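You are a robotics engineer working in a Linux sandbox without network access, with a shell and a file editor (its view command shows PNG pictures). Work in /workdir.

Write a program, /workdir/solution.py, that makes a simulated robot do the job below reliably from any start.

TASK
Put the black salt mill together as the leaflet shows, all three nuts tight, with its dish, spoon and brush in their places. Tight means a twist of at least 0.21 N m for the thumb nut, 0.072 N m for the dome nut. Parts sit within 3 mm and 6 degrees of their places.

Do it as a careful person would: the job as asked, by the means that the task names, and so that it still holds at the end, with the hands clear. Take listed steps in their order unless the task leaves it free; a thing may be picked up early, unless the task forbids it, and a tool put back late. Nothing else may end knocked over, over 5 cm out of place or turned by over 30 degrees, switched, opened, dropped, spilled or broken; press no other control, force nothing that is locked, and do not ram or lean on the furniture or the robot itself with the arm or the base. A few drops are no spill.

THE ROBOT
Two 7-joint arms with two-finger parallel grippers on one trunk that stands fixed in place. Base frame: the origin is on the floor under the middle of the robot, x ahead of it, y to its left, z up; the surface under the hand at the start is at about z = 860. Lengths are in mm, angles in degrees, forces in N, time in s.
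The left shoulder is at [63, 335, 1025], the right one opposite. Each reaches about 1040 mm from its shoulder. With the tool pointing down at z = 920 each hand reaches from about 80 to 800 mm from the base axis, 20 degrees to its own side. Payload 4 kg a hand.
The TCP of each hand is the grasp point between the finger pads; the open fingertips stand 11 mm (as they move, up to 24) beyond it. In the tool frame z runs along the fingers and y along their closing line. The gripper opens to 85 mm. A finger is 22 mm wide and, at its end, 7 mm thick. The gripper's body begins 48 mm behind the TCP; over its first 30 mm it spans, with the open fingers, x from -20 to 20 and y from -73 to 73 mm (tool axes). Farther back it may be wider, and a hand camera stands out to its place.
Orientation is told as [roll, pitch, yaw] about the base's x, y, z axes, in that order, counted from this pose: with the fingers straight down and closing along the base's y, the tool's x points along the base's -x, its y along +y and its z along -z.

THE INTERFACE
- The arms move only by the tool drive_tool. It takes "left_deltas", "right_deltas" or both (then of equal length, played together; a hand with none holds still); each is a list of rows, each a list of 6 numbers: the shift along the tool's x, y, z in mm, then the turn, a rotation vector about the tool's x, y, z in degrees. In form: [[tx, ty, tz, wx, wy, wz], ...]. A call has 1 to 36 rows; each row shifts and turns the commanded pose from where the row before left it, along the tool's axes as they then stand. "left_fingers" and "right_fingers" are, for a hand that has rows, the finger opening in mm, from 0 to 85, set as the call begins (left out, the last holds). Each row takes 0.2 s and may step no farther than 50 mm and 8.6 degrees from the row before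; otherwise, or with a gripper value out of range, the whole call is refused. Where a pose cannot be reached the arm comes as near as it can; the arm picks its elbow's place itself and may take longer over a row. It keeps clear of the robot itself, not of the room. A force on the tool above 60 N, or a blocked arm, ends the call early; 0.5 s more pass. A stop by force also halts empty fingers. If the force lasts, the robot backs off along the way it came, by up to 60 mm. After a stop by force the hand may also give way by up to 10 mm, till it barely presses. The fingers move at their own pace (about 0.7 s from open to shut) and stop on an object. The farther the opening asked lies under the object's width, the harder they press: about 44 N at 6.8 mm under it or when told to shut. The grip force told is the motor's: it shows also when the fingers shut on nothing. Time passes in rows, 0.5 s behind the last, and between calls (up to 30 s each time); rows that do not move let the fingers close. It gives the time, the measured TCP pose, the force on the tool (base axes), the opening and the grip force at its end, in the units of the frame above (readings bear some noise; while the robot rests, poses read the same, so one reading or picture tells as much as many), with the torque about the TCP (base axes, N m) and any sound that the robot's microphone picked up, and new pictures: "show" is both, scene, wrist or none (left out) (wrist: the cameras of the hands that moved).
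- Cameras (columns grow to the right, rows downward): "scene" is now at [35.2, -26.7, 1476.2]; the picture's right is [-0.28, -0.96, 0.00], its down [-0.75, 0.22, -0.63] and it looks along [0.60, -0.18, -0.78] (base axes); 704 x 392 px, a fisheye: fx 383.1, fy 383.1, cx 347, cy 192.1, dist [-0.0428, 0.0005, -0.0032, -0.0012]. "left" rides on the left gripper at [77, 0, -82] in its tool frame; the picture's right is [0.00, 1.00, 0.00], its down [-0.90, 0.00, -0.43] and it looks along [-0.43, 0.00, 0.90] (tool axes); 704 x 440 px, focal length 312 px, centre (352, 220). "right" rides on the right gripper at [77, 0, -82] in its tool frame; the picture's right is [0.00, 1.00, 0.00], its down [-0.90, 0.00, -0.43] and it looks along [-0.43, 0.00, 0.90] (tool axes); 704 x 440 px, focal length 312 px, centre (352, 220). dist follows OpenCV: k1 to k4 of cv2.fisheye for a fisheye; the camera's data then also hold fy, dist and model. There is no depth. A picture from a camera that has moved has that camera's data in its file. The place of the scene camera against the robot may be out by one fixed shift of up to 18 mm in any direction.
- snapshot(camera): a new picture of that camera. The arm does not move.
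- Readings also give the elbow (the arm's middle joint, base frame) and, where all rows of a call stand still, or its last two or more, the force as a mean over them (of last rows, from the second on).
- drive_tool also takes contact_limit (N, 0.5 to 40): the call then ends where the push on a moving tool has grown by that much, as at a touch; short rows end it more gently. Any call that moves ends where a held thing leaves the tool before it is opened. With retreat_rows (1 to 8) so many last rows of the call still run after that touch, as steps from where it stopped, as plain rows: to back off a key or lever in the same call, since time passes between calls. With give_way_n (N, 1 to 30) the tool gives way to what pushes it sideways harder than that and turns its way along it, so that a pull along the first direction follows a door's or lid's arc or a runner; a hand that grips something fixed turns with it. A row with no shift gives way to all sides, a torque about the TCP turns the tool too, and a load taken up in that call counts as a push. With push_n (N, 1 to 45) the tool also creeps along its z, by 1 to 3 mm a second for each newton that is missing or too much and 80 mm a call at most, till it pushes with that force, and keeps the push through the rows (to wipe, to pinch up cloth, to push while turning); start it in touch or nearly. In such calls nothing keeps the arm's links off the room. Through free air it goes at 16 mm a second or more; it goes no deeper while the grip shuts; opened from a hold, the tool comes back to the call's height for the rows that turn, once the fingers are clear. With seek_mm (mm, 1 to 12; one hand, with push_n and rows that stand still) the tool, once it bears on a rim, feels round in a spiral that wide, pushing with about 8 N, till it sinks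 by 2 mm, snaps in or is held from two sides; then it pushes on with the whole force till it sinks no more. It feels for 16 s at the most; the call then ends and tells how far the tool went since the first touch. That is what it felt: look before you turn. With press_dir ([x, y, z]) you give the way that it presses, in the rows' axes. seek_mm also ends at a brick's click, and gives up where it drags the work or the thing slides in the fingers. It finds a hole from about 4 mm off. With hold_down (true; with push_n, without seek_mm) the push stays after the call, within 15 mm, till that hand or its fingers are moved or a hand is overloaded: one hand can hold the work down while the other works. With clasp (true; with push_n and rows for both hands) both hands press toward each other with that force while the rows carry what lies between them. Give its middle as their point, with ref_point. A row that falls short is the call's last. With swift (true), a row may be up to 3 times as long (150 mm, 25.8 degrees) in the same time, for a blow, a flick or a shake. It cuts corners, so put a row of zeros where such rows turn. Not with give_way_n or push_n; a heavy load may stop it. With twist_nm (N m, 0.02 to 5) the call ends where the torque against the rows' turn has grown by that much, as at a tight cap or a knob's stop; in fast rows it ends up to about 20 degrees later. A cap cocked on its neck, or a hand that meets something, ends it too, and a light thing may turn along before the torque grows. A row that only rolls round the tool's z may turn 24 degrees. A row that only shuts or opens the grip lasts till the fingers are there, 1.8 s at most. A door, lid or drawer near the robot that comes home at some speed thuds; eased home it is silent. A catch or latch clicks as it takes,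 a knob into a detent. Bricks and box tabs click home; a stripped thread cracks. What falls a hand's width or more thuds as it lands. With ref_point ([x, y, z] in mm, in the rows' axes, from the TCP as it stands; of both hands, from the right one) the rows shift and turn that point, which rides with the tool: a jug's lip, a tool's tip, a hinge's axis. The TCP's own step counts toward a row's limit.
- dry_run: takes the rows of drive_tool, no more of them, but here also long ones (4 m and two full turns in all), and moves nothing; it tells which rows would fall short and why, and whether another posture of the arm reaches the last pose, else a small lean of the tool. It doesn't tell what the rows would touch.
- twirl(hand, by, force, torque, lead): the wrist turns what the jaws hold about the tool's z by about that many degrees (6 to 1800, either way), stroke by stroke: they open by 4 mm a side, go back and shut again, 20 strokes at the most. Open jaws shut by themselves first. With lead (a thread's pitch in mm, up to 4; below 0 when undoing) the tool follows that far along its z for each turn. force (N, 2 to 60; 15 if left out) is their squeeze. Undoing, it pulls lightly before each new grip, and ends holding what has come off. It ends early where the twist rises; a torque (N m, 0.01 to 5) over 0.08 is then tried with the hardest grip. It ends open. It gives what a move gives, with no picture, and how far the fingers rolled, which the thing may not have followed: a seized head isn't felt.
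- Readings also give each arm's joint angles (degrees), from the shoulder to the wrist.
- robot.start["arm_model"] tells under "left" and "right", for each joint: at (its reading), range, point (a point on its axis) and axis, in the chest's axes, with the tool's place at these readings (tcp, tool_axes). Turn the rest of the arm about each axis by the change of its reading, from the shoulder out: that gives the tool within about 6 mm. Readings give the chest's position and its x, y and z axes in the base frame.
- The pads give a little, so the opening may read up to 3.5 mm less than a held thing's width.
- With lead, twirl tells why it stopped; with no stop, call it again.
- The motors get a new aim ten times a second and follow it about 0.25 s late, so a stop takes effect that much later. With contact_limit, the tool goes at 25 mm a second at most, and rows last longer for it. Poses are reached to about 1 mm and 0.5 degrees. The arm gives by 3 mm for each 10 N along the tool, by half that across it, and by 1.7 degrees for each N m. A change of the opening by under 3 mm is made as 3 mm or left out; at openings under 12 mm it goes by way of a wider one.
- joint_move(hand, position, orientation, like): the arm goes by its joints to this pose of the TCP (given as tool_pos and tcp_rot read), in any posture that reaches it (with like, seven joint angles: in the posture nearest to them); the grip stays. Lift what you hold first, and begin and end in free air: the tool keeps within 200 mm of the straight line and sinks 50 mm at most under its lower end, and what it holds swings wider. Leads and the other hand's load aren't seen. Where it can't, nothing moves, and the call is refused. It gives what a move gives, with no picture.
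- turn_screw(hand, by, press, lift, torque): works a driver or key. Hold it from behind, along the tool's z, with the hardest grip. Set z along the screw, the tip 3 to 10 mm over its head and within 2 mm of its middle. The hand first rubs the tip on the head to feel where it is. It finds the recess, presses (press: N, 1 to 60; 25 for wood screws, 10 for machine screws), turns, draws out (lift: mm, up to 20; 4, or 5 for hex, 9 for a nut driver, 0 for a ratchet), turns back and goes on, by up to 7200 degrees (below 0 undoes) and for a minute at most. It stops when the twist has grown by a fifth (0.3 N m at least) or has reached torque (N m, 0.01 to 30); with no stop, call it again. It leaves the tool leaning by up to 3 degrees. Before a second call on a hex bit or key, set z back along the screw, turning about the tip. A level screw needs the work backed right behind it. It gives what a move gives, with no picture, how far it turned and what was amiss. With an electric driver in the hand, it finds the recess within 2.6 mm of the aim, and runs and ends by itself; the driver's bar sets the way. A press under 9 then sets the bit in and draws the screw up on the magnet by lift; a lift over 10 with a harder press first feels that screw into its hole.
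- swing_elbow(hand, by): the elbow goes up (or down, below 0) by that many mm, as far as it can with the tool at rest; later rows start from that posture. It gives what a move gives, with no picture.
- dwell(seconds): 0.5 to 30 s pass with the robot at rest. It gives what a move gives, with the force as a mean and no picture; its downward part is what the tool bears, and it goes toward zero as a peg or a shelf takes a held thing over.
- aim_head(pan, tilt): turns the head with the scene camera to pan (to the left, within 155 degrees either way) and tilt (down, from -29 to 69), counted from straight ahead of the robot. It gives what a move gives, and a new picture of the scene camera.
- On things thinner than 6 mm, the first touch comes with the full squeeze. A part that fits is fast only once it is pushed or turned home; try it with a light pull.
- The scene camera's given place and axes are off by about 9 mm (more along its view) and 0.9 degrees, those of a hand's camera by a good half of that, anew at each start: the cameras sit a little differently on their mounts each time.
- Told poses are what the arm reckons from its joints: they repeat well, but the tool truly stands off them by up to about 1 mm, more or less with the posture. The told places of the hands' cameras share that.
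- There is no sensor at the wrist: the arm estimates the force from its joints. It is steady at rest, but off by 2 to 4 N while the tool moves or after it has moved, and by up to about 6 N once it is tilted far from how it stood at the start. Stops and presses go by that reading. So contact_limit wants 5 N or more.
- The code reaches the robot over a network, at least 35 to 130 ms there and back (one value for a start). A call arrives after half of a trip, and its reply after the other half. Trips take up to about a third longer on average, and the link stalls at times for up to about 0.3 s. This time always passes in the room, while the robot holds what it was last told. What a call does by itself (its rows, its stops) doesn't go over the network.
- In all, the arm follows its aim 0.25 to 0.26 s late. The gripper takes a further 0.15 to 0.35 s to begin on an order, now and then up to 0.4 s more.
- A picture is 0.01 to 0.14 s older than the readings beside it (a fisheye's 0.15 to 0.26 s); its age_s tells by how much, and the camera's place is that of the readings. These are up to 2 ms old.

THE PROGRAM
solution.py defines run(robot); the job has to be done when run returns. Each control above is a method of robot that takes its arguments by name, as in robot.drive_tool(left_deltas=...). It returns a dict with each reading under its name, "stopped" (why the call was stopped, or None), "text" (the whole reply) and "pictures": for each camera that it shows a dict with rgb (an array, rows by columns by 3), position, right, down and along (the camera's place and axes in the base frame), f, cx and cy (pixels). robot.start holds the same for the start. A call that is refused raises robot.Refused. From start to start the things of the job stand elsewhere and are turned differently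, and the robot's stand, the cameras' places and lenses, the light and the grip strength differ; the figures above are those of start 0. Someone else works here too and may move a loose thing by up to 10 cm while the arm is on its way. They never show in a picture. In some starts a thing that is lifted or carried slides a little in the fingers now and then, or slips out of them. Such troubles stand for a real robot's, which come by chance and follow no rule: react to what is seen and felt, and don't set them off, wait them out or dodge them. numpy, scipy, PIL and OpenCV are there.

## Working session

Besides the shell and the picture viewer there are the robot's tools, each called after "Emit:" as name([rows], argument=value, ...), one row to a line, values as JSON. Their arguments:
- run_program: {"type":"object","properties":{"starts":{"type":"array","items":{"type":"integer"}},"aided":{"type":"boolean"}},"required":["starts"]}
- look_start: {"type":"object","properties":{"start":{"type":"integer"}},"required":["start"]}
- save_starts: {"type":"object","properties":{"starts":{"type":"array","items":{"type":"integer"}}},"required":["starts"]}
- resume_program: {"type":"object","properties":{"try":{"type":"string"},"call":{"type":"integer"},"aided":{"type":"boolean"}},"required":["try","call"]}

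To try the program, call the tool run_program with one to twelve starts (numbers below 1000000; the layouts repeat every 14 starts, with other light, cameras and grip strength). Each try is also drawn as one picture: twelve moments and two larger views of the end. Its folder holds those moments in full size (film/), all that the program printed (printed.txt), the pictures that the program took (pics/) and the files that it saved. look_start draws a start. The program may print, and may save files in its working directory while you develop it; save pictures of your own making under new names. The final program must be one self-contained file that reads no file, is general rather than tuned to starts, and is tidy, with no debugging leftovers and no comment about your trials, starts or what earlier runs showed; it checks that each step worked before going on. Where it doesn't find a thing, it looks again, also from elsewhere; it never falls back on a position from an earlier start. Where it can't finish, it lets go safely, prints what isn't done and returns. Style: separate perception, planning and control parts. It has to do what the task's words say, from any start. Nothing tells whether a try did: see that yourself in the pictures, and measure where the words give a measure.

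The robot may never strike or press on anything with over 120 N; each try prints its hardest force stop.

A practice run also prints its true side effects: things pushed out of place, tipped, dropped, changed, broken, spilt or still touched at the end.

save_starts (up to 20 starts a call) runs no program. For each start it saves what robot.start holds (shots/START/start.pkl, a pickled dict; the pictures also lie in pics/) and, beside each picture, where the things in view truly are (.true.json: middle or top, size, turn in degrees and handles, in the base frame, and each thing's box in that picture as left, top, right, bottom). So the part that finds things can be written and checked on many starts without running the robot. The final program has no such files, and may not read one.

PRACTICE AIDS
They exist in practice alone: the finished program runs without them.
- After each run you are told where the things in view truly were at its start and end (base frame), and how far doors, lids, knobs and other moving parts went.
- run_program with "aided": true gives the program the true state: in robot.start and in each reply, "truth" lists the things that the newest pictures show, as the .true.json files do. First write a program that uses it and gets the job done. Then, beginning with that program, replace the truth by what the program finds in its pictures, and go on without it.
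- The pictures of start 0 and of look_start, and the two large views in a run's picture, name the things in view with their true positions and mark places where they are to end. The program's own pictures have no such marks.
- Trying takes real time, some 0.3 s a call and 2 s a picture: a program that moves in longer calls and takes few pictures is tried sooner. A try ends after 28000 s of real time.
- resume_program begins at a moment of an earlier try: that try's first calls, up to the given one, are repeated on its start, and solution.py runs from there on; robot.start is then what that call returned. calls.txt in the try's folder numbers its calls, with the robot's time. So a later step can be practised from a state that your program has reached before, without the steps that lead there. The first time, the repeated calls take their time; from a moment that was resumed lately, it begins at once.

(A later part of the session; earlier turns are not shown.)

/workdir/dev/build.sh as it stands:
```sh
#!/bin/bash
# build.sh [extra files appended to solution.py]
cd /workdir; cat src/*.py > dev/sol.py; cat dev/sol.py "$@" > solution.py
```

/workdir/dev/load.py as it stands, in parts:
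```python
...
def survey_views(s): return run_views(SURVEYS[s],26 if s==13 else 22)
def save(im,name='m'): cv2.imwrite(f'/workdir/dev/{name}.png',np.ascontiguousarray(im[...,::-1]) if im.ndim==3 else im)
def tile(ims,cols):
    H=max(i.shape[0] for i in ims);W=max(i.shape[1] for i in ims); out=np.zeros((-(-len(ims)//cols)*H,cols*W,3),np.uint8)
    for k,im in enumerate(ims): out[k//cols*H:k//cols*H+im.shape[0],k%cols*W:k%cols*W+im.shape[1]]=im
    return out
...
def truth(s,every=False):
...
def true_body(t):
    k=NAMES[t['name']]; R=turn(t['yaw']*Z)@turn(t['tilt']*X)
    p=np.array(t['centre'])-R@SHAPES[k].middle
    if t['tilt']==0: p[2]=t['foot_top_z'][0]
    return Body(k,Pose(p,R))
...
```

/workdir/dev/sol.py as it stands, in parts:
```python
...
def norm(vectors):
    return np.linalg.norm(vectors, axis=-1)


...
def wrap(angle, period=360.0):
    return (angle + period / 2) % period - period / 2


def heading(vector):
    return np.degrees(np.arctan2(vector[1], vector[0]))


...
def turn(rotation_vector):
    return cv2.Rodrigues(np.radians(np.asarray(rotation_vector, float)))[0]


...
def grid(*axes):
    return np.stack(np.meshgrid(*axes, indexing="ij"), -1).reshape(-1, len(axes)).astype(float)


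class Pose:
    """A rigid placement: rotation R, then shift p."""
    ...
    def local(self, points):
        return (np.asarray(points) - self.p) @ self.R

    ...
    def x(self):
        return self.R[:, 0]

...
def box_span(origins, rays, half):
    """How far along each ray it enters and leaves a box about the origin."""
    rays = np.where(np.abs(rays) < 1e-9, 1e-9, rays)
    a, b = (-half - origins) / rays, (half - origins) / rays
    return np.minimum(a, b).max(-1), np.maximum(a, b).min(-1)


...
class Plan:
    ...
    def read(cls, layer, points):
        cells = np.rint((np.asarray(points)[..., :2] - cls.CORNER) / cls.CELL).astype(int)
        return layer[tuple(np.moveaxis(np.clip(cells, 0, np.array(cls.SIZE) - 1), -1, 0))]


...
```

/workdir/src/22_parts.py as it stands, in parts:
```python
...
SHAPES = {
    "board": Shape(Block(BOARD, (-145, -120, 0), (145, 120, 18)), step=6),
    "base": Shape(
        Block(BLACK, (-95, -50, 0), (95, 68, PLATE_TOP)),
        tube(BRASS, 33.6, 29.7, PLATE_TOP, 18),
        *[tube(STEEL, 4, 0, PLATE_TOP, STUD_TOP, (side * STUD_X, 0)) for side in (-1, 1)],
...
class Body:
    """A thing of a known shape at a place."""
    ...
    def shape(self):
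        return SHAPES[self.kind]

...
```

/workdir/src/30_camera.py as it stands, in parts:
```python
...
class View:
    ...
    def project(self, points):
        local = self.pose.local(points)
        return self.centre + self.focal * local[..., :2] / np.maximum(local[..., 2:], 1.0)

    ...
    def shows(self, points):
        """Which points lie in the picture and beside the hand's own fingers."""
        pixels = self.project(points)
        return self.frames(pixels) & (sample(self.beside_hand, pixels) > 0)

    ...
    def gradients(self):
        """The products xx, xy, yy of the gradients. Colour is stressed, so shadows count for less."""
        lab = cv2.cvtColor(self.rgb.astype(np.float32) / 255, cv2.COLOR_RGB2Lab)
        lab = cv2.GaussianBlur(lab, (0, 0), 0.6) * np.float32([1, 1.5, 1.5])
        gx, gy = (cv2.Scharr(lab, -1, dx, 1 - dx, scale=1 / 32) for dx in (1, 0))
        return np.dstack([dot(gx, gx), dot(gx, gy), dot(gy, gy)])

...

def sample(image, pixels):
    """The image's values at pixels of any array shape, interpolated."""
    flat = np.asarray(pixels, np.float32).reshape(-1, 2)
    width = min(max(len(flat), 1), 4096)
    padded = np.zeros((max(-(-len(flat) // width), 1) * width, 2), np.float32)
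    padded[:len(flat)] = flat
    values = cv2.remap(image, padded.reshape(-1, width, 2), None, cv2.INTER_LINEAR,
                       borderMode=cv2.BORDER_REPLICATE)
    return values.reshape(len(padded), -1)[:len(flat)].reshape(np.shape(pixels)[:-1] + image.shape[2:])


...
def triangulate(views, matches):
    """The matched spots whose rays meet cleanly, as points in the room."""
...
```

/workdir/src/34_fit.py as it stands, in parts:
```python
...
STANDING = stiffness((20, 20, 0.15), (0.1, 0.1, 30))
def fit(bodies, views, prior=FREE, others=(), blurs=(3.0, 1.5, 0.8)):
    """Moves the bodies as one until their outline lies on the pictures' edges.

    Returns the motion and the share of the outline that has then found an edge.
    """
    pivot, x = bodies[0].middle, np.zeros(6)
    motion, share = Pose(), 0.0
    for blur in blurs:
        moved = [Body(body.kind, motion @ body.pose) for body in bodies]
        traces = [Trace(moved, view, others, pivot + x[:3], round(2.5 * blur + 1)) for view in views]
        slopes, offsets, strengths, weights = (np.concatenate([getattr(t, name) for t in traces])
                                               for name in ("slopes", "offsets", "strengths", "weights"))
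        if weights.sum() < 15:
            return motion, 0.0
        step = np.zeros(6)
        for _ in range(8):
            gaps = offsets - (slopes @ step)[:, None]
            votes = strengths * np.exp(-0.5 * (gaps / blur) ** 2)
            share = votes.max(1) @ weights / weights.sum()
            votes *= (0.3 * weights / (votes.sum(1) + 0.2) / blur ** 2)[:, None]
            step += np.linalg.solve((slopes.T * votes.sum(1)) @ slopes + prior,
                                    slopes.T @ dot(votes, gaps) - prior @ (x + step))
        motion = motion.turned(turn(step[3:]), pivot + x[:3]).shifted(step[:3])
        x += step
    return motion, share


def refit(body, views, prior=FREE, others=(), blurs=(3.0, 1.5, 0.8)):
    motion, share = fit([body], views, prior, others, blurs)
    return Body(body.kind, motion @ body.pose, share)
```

View /workdir/dev/m.png

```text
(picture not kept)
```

```bash
cd /workdir && ls src
```

```text
00_head.py
10_geometry.py
20_solids.py
22_parts.py
25_gripper.py
30_camera.py
34_fit.py
36_bench.py
60_arm.py
```

```bash
cd /workdir && cat > src/36_bench.py <<'E'
# =============================================================================
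# Perception: the table, the boards and the mill's base
# =============================================================================

class Chart:
    """The grid on which the table is mapped, seen from above."""

    CELL = 3.0
    CORNER = np.array([240.0, -750.0])
    SIZE = (240, 500)

    @classmethod
    def points(cls, height):
        flat = cls.place(np.moveaxis(np.indices(cls.SIZE), 0, -1))
        return np.dstack([flat, np.broadcast_to(height, cls.SIZE)])

    @classmethod
    def place(cls, cells):
        return cls.CORNER + cls.CELL * np.asarray(cells)

    @classmethod
    def cells(cls, points):
        cells = np.rint((np.asarray(points)[..., :2] - cls.CORNER) / cls.CELL).astype(int)
        return tuple(np.moveaxis(np.clip(cells, 0, np.array(cls.SIZE) - 1), -1, 0))

    @classmethod
    def distance_to(cls, points):
        empty = np.ones(cls.SIZE, bool)
        empty[cls.cells(points)] = False
        return cls.depth(empty)

    @classmethod
    def depth(cls, region):
        """How far each cell lies inside the region."""
        return cls.CELL * cv2.distanceTransform(np.uint8(region), cv2.DIST_L2, 5)


def nearest_views(views, point, count):
    return sorted((view for view in views if view.shows(point)), key=lambda view: norm(view.pose.p - point))[:count]


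def majority(layers, shown):
    """The median over the views that show a cell, or zero where none does."""
    ordered = np.sort(np.where(shown, layers, np.inf), 0)
    return np.nan_to_num(np.take_along_axis(ordered, shown.sum(0)[None] // 2, 0)[0], posinf=0)


def find_slabs(views, kind, table, tint, count):
    """The boards or the base: rectangles that have more of a tint than what surrounds them."""
    slab = SHAPES[kind].solids[0]
    points = Chart.points(table + 2 * slab.half[2])
    shown = np.array([view.shows(points) & (norm(points - view.pose.p) < 600) for view in views])
    picture = majority([sample(view.rgb, view.project(points)) @ np.float32(tint) for view in views], shown)
    reach = int(norm(slab.half) / Chart.CELL) + 6
    around = Chart.CELL * grid(*[np.arange(-reach, reach + 1)] * 2, [0])
    yaws = np.arange(0, 180, 2.0)
    contrast = []
    for yaw in yaws:
        outside = (np.abs(around @ turn(yaw * Z)) - slab.half)[:, :2].max(1).reshape(2 * reach + 1, -1)
        inner, outer = np.abs(outside + 5) < 5, np.abs(outside - 5) < 5
        contrast.append(cv2.filter2D(picture, -1, inner / inner.sum() - outer / outer.sum()))
    contrast, found = np.array(contrast) * (Chart.depth(shown.any(0)) > slab.half[1]), []
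    for _ in range(count + 2):
        best, *cell = np.unravel_index(contrast.argmax(), contrast.shape)
        middle = np.r_[Chart.place(cell), table + slab.half[2]]
        near = nearest_views(views, middle, 8)
        guesses = [Body(kind, Pose(middle, turn((yaws[best] + flip) * Z)) @ Pose(-slab.middle)) for flip in (0, 180)]
        found.append(max((refit(guess, near, STANDING, blurs=(5, 3, 1.5, 0.8)) for guess in guesses), key=by_score))
        contrast[:, norm(points - middle) < 2 * slab.half[1]] = 0
    return [body for body in sorted(found, key=by_score)[-count:] if body.score > 0.3]


class Ground:
    """The level surfaces on which things rest: the table, and the slabs on it."""

    def __init__(self, table, slabs):
        self.table, self.slabs = table, slabs
        self.height = np.full(Chart.SIZE, table)
        self.surface = np.zeros(Chart.SIZE, int)
        for number, (pose, half) in enumerate(self.boxes(), 1):
            inside = (np.abs(pose.local(Chart.points(pose.p[2]))) < half).all(-1)
            self.height[inside], self.surface[inside] = pose.p[2] + half[2], number

    def boxes(self):
        return [(slab.pose @ Pose(slab.shape.solids[0].middle), slab.shape.solids[0].half) for slab in self.slabs]

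    def levels_near(self, point, reach):
        around = point[:2] + grid(*[np.linspace(-reach, reach, 7)] * 2)
        return np.unique(self.height[Chart.cells(around)])

    def clutter(self, views):
        """How unlike its own surface each cell looks to most views, and whether two views show it."""
        points = Chart.points(self.height)
        plain = ndimage.minimum_filter(self.surface, 3) == ndimage.maximum_filter(self.surface, 3)
        layers, masks = [], []
        for view in views:
            shown = plain & view.shows(points) & (norm(points - view.pose.p) < 520)
            for pose, half in self.boxes():
                starts = pose.local(points[shown] + Z)
                enter, leave = box_span(starts, pose.local(view.pose.p) - starts, half + [2, 2, 0])
                shown[shown] = (enter > leave) | (leave < 0)
            colours = lab(sample(view.rgb, view.project(points)))
            oddness = np.zeros(Chart.SIZE, np.float32)
            for number in np.unique(self.surface[shown]):
                cells = shown & (self.surface == number)
                oddness[cells] = norm(colours - usual_colour(colours, cells))[cells]
            layers.append(oddness)
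            masks.append(shown)
        masks = np.array(masks)
        return majority(layers, masks), masks.sum(0) > 1


def usual_colour(colours, cells):
    """The colour that prevails around each of the cells."""
    usual = np.median(colours[cells], 0)
    small, inside = colours[::3, ::3], cells[::3, ::3]
    for tolerance in (25, 15, 10):
        weight = np.float32(inside / (1 + (norm(small - usual) / tolerance) ** 4) + 1e-9)
        usual = cv2.GaussianBlur(small * weight[..., None], (0, 0), 4) / cv2.GaussianBlur(weight, (0, 0), 4)[..., None]
    return cv2.resize(usual, colours.shape[1::-1])


E
python - <<'E'
s=open('/workdir/src/30_camera.py').read()
s=s.replace('''        lab = cv2.cvtColor(self.rgb.astype(np.float32) / 255, cv2.COLOR_RGB2Lab)
        lab = cv2.GaussianBlur(lab, (0, 0), 0.6) * np.float32([1, 1.5, 1.5])
        gx, gy = (cv2.Scharr(lab, -1,''','''        colours = cv2.GaussianBlur(lab(self.rgb), (0, 0), 0.6)
        gx, gy = (cv2.Scharr(colours, -1,''')
s=s.replace('''"""The products xx, xy, yy of the gradients. Colour is stressed, so shadows count for less."""''','''"""The products xx, xy, yy of the colour's gradients."""''')
s=s.replace('''def sample(image, pixels):''','''def lab(rgb):
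    """Lightness and two hue axes. Hue is stressed, so that shadows count for less."""
    return cv2.cvtColor(np.float32(rgb) / 255, cv2.COLOR_RGB2Lab) * np.float32([1, 1.5, 1.5])


def sample(image, pixels):''')
open('/workdir/src/30_camera.py','w').write(s)
s=open('/workdir/src/22_parts.py').read()
s+='''def by_score(body):
    return body.score


'''
open('/workdir/src/22_parts.py','w').write(s)
s=open('/workdir/src/34_fit.py').read()
s=s.replace("    for blur in blurs:\n","    for blur in blurs if views else ():\n")
open('/workdir/src/34_fit.py','w').write(s)
E
dev/build.sh; cd dev; cat > t7.py <<'E'
from load import *
ims=[];S={}
for s in range(14):
    V,m,l,e=survey_views(s); P=triangulate(V,m); V=V[:22]; t=time.time()
    z=np.median(P[np.abs(P[:,2]-860)<8,2])
    B=find_slabs(V,'board',z,(0,0,1),2); b=find_slabs(V,'base',z,(-1,0,0),1)[0]; t1=time.time()
    tb=[true_body(t) for t in truth(s) if t['name']=='mill base'][0]
    G=Ground(z,B+[b]); C,seen=G.clutter(V)
    print(s,round(t1-t,1),round(time.time()-t1,1),round(z,1),[(x.pose.p.round(),round(x.score,2)) for x in B],b.pose.p-tb.pose.p,round(wrap(heading(b.pose.x)-heading(tb.pose.x)),1),round(b.score,2))
    S[s]=(z,[(x.kind,x.pose.p,x.pose.R) for x in B+[b]])
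    im=cv2.applyColorMap(np.uint8(np.clip(C*5,0,255)),cv2.COLORMAP_INFERNO)[...,::-1].copy(); im[~seen]=(0,60,60)
    im[Chart.cells(P[np.abs(P[:,2]-z)<2])]=(0,255,0); im[Chart.cells(P[(P[:,2]>z+25)])]=(0,128,255)
    ims.append(im[::-1,::-1])
pickle.dump(S,open('cache/slabs.pkl','wb'))
save(tile(ims,3))
E
python t7.py | sed 's/array//g; s/np.float64//g'
```

```text
0 4.6 1.0 860.0 [(([580., 181., 860.]), (0.67)), (([ 620., -402.,  860.]), (0.76))] [0.47 0.16 0.2 ] 0.1 0.46
1 3.4 1.1 860.0 [(([588., 236., 861.]), (0.68)), (([ 587., -272.,  860.]), (0.75))] [-0.89 -0.2  -0.16] -0.3 0.5
2 3.6 1.1 859.5 [(([582., 233., 859.]), (0.7)), (([ 615., -350.,  860.]), (0.76))] [-0.42  0.38 -0.41] -0.4 0.53
3 3.5 1.1 859.7 [(([637., 254., 859.]), (0.68)), (([ 647., -274.,  860.]), (0.69))] [1.11 0.52 0.1 ] 0.3 0.54
4 3.3 1.1 859.2 [(([ 625., -225.,  859.]), (0.69)), (([572., 389., 859.]), (0.73))] [-1.23 -0.7  -0.48] -0.2 0.55
5 3.3 1.0 860.9 [(([594., 238., 861.]), (0.7)), (([ 605., -327.,  861.]), (0.71))] [-0.85 -0.39 -0.02] 0.2 0.54
6 3.5 1.0 860.5 [(([582., 219., 860.]), (0.6)), (([ 599., -400.,  860.]), (0.7))] [-0.7   0.63  0.54] -0.3 0.47
7 3.2 1.0 860.2 [(([ 594., -373.,  860.]), (0.65)), (([576., 205., 860.]), (0.68))] [ 0.08 -1.13  0.42] -0.5 0.48
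8 3.5 1.1 860.1 [(([585., 388., 859.]), (0.69)), (([ 583., -215.,  860.]), (0.8))] [ 0.48 -0.36 -0.45] -0.3 0.56
9 3.5 1.1 860.9 [(([531., 252., 860.]), (0.66)), (([ 564., -345.,  861.]), (0.67))] [-0.3  -0.53  0.41] 0.1 0.48
10 3.4 1.1 860.6 [(([ 678., -345.,  861.]), (0.62)), (([615., 255., 861.]), (0.71))] [-0.12 -1.05  0.85] 0.4 0.51
11 3.3 1.1 860.4 [(([ 642., -348.,  860.]), (0.7)), (([579., 224., 860.]), (0.73))] [ 1.34  0.64 -0.31] -0.4 0.54
12 3.4 1.1 860.1 [(([580., 360., 860.]), (0.72)), (([ 630., -247.,  860.]), (0.76))] [ 0.24  0.17 -0.1 ] -0.4 0.52
13 3.5 1.1 860.3 [(([ 656., -278.,  860.]), (0.61)), (([641., 272., 860.]), (0.71))] [ 0.17 -1.69  0.25] -0.4 0.54
```

View /workdir/dev/m.png

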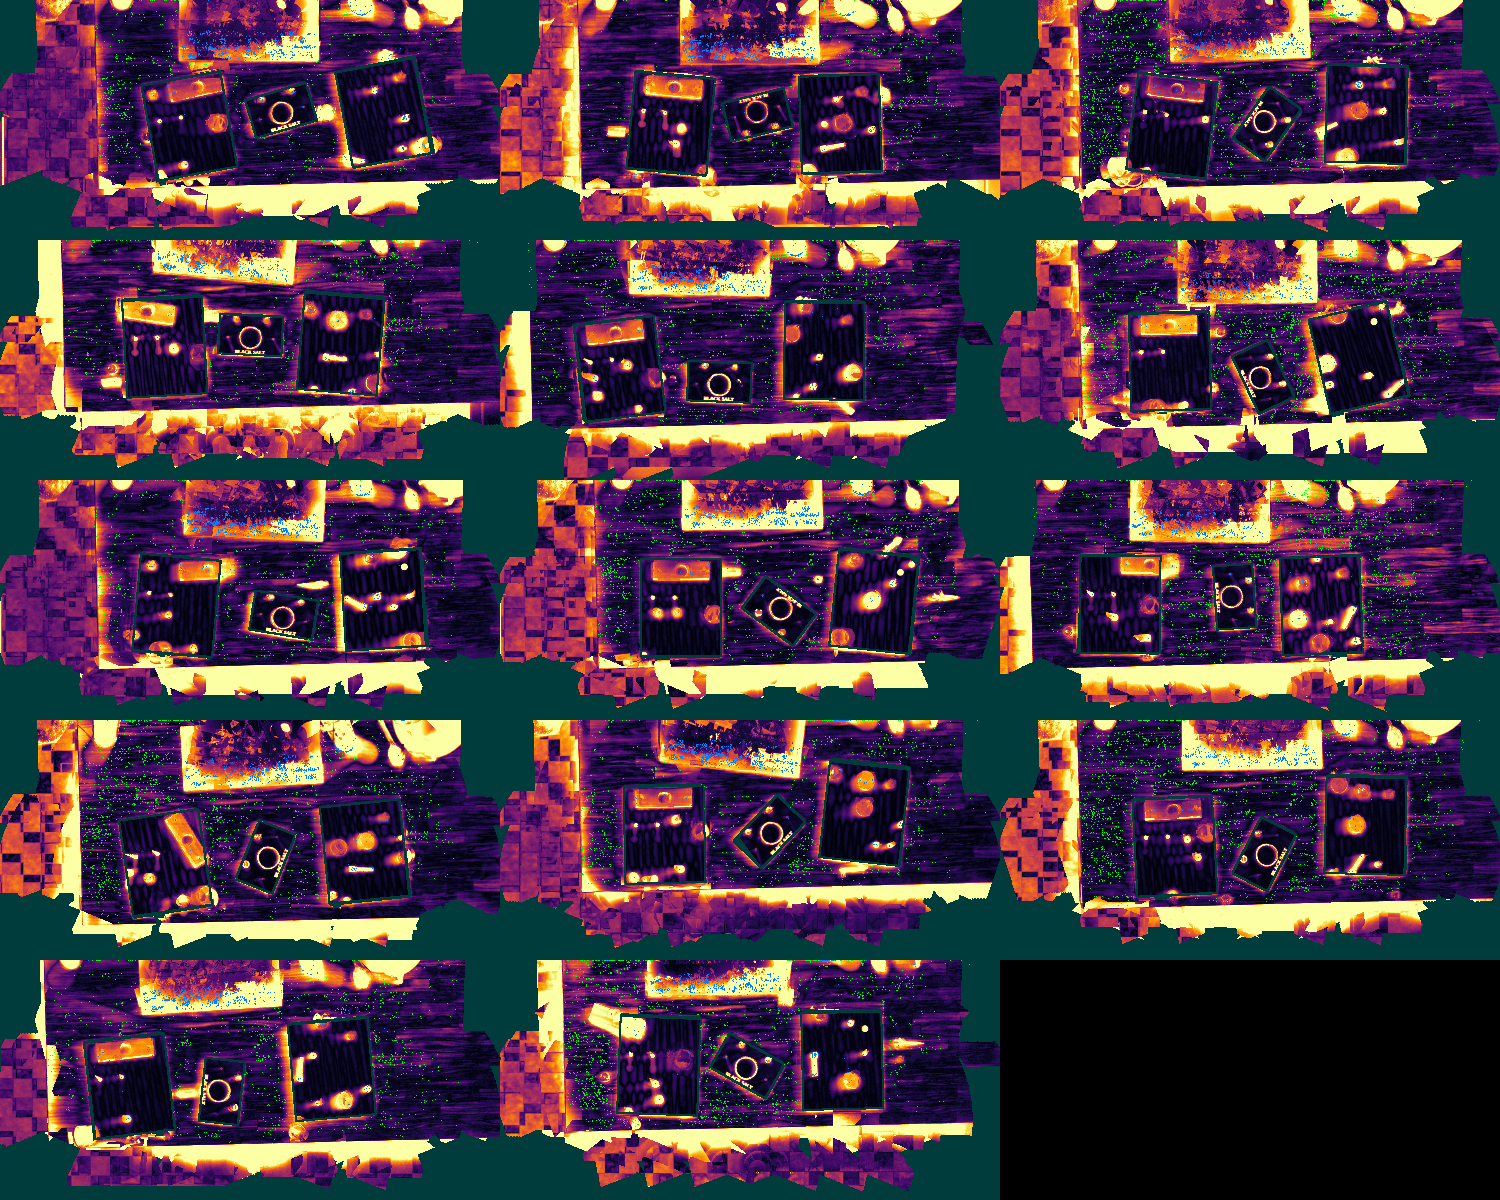

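```bash
cd /workdir/dev; cat >> load.py <<'E'
def ground(s):
    z,B=pickle.load(open('/workdir/dev/cache/slabs.pkl','rb'))[s]; return Ground(z,[Body(k,Pose(p,R)) for k,p,R in B])
E
cat > t8.py <<'E'
from load import *
ims=[]
for s in (0,1,2,3,5,7,8,9,11,12,13,10):
    V,m,l,e=survey_views(s); V=V[:22]; G=ground(s)
    P=Chart.points(G.table+20); Ls=[];Ms=[]
    for v in V:
        g=v.gradients; g=g/(g[...,0]+g[...,2]+25)[...,None]; g=g*(g[...,0]+g[...,2])[...,None]*(v.beside_hand>0)[...,None]
        g=cv2.GaussianBlur(g,(0,0),9); lam=(g[...,0]+g[...,2])/2-np.hypot((g[...,0]-g[...,2])/2,g[...,1])
        Ls.append(sample(lam,v.project(P))); Ms.append(v.shows(P)&(norm(P-v.pose.p)<480))
    C=majority(Ls,np.array(Ms))
    im=cv2.applyColorMap(np.uint8(np.clip(np.sqrt(np.maximum(C,0))*1000,0,255)),cv2.COLORMAP_INFERNO)[...,::-1].copy()
    for t in truth(s):
        c=Chart.cells(np.array(t['centre'])); cv2.circle(im,(int(c[1]),int(c[0])),1,(0,255,255),-1)
    ims.append(im[::-1,::-1])
save(tile(ims,3))
E
python t8.py
```

```text
(no output)
```

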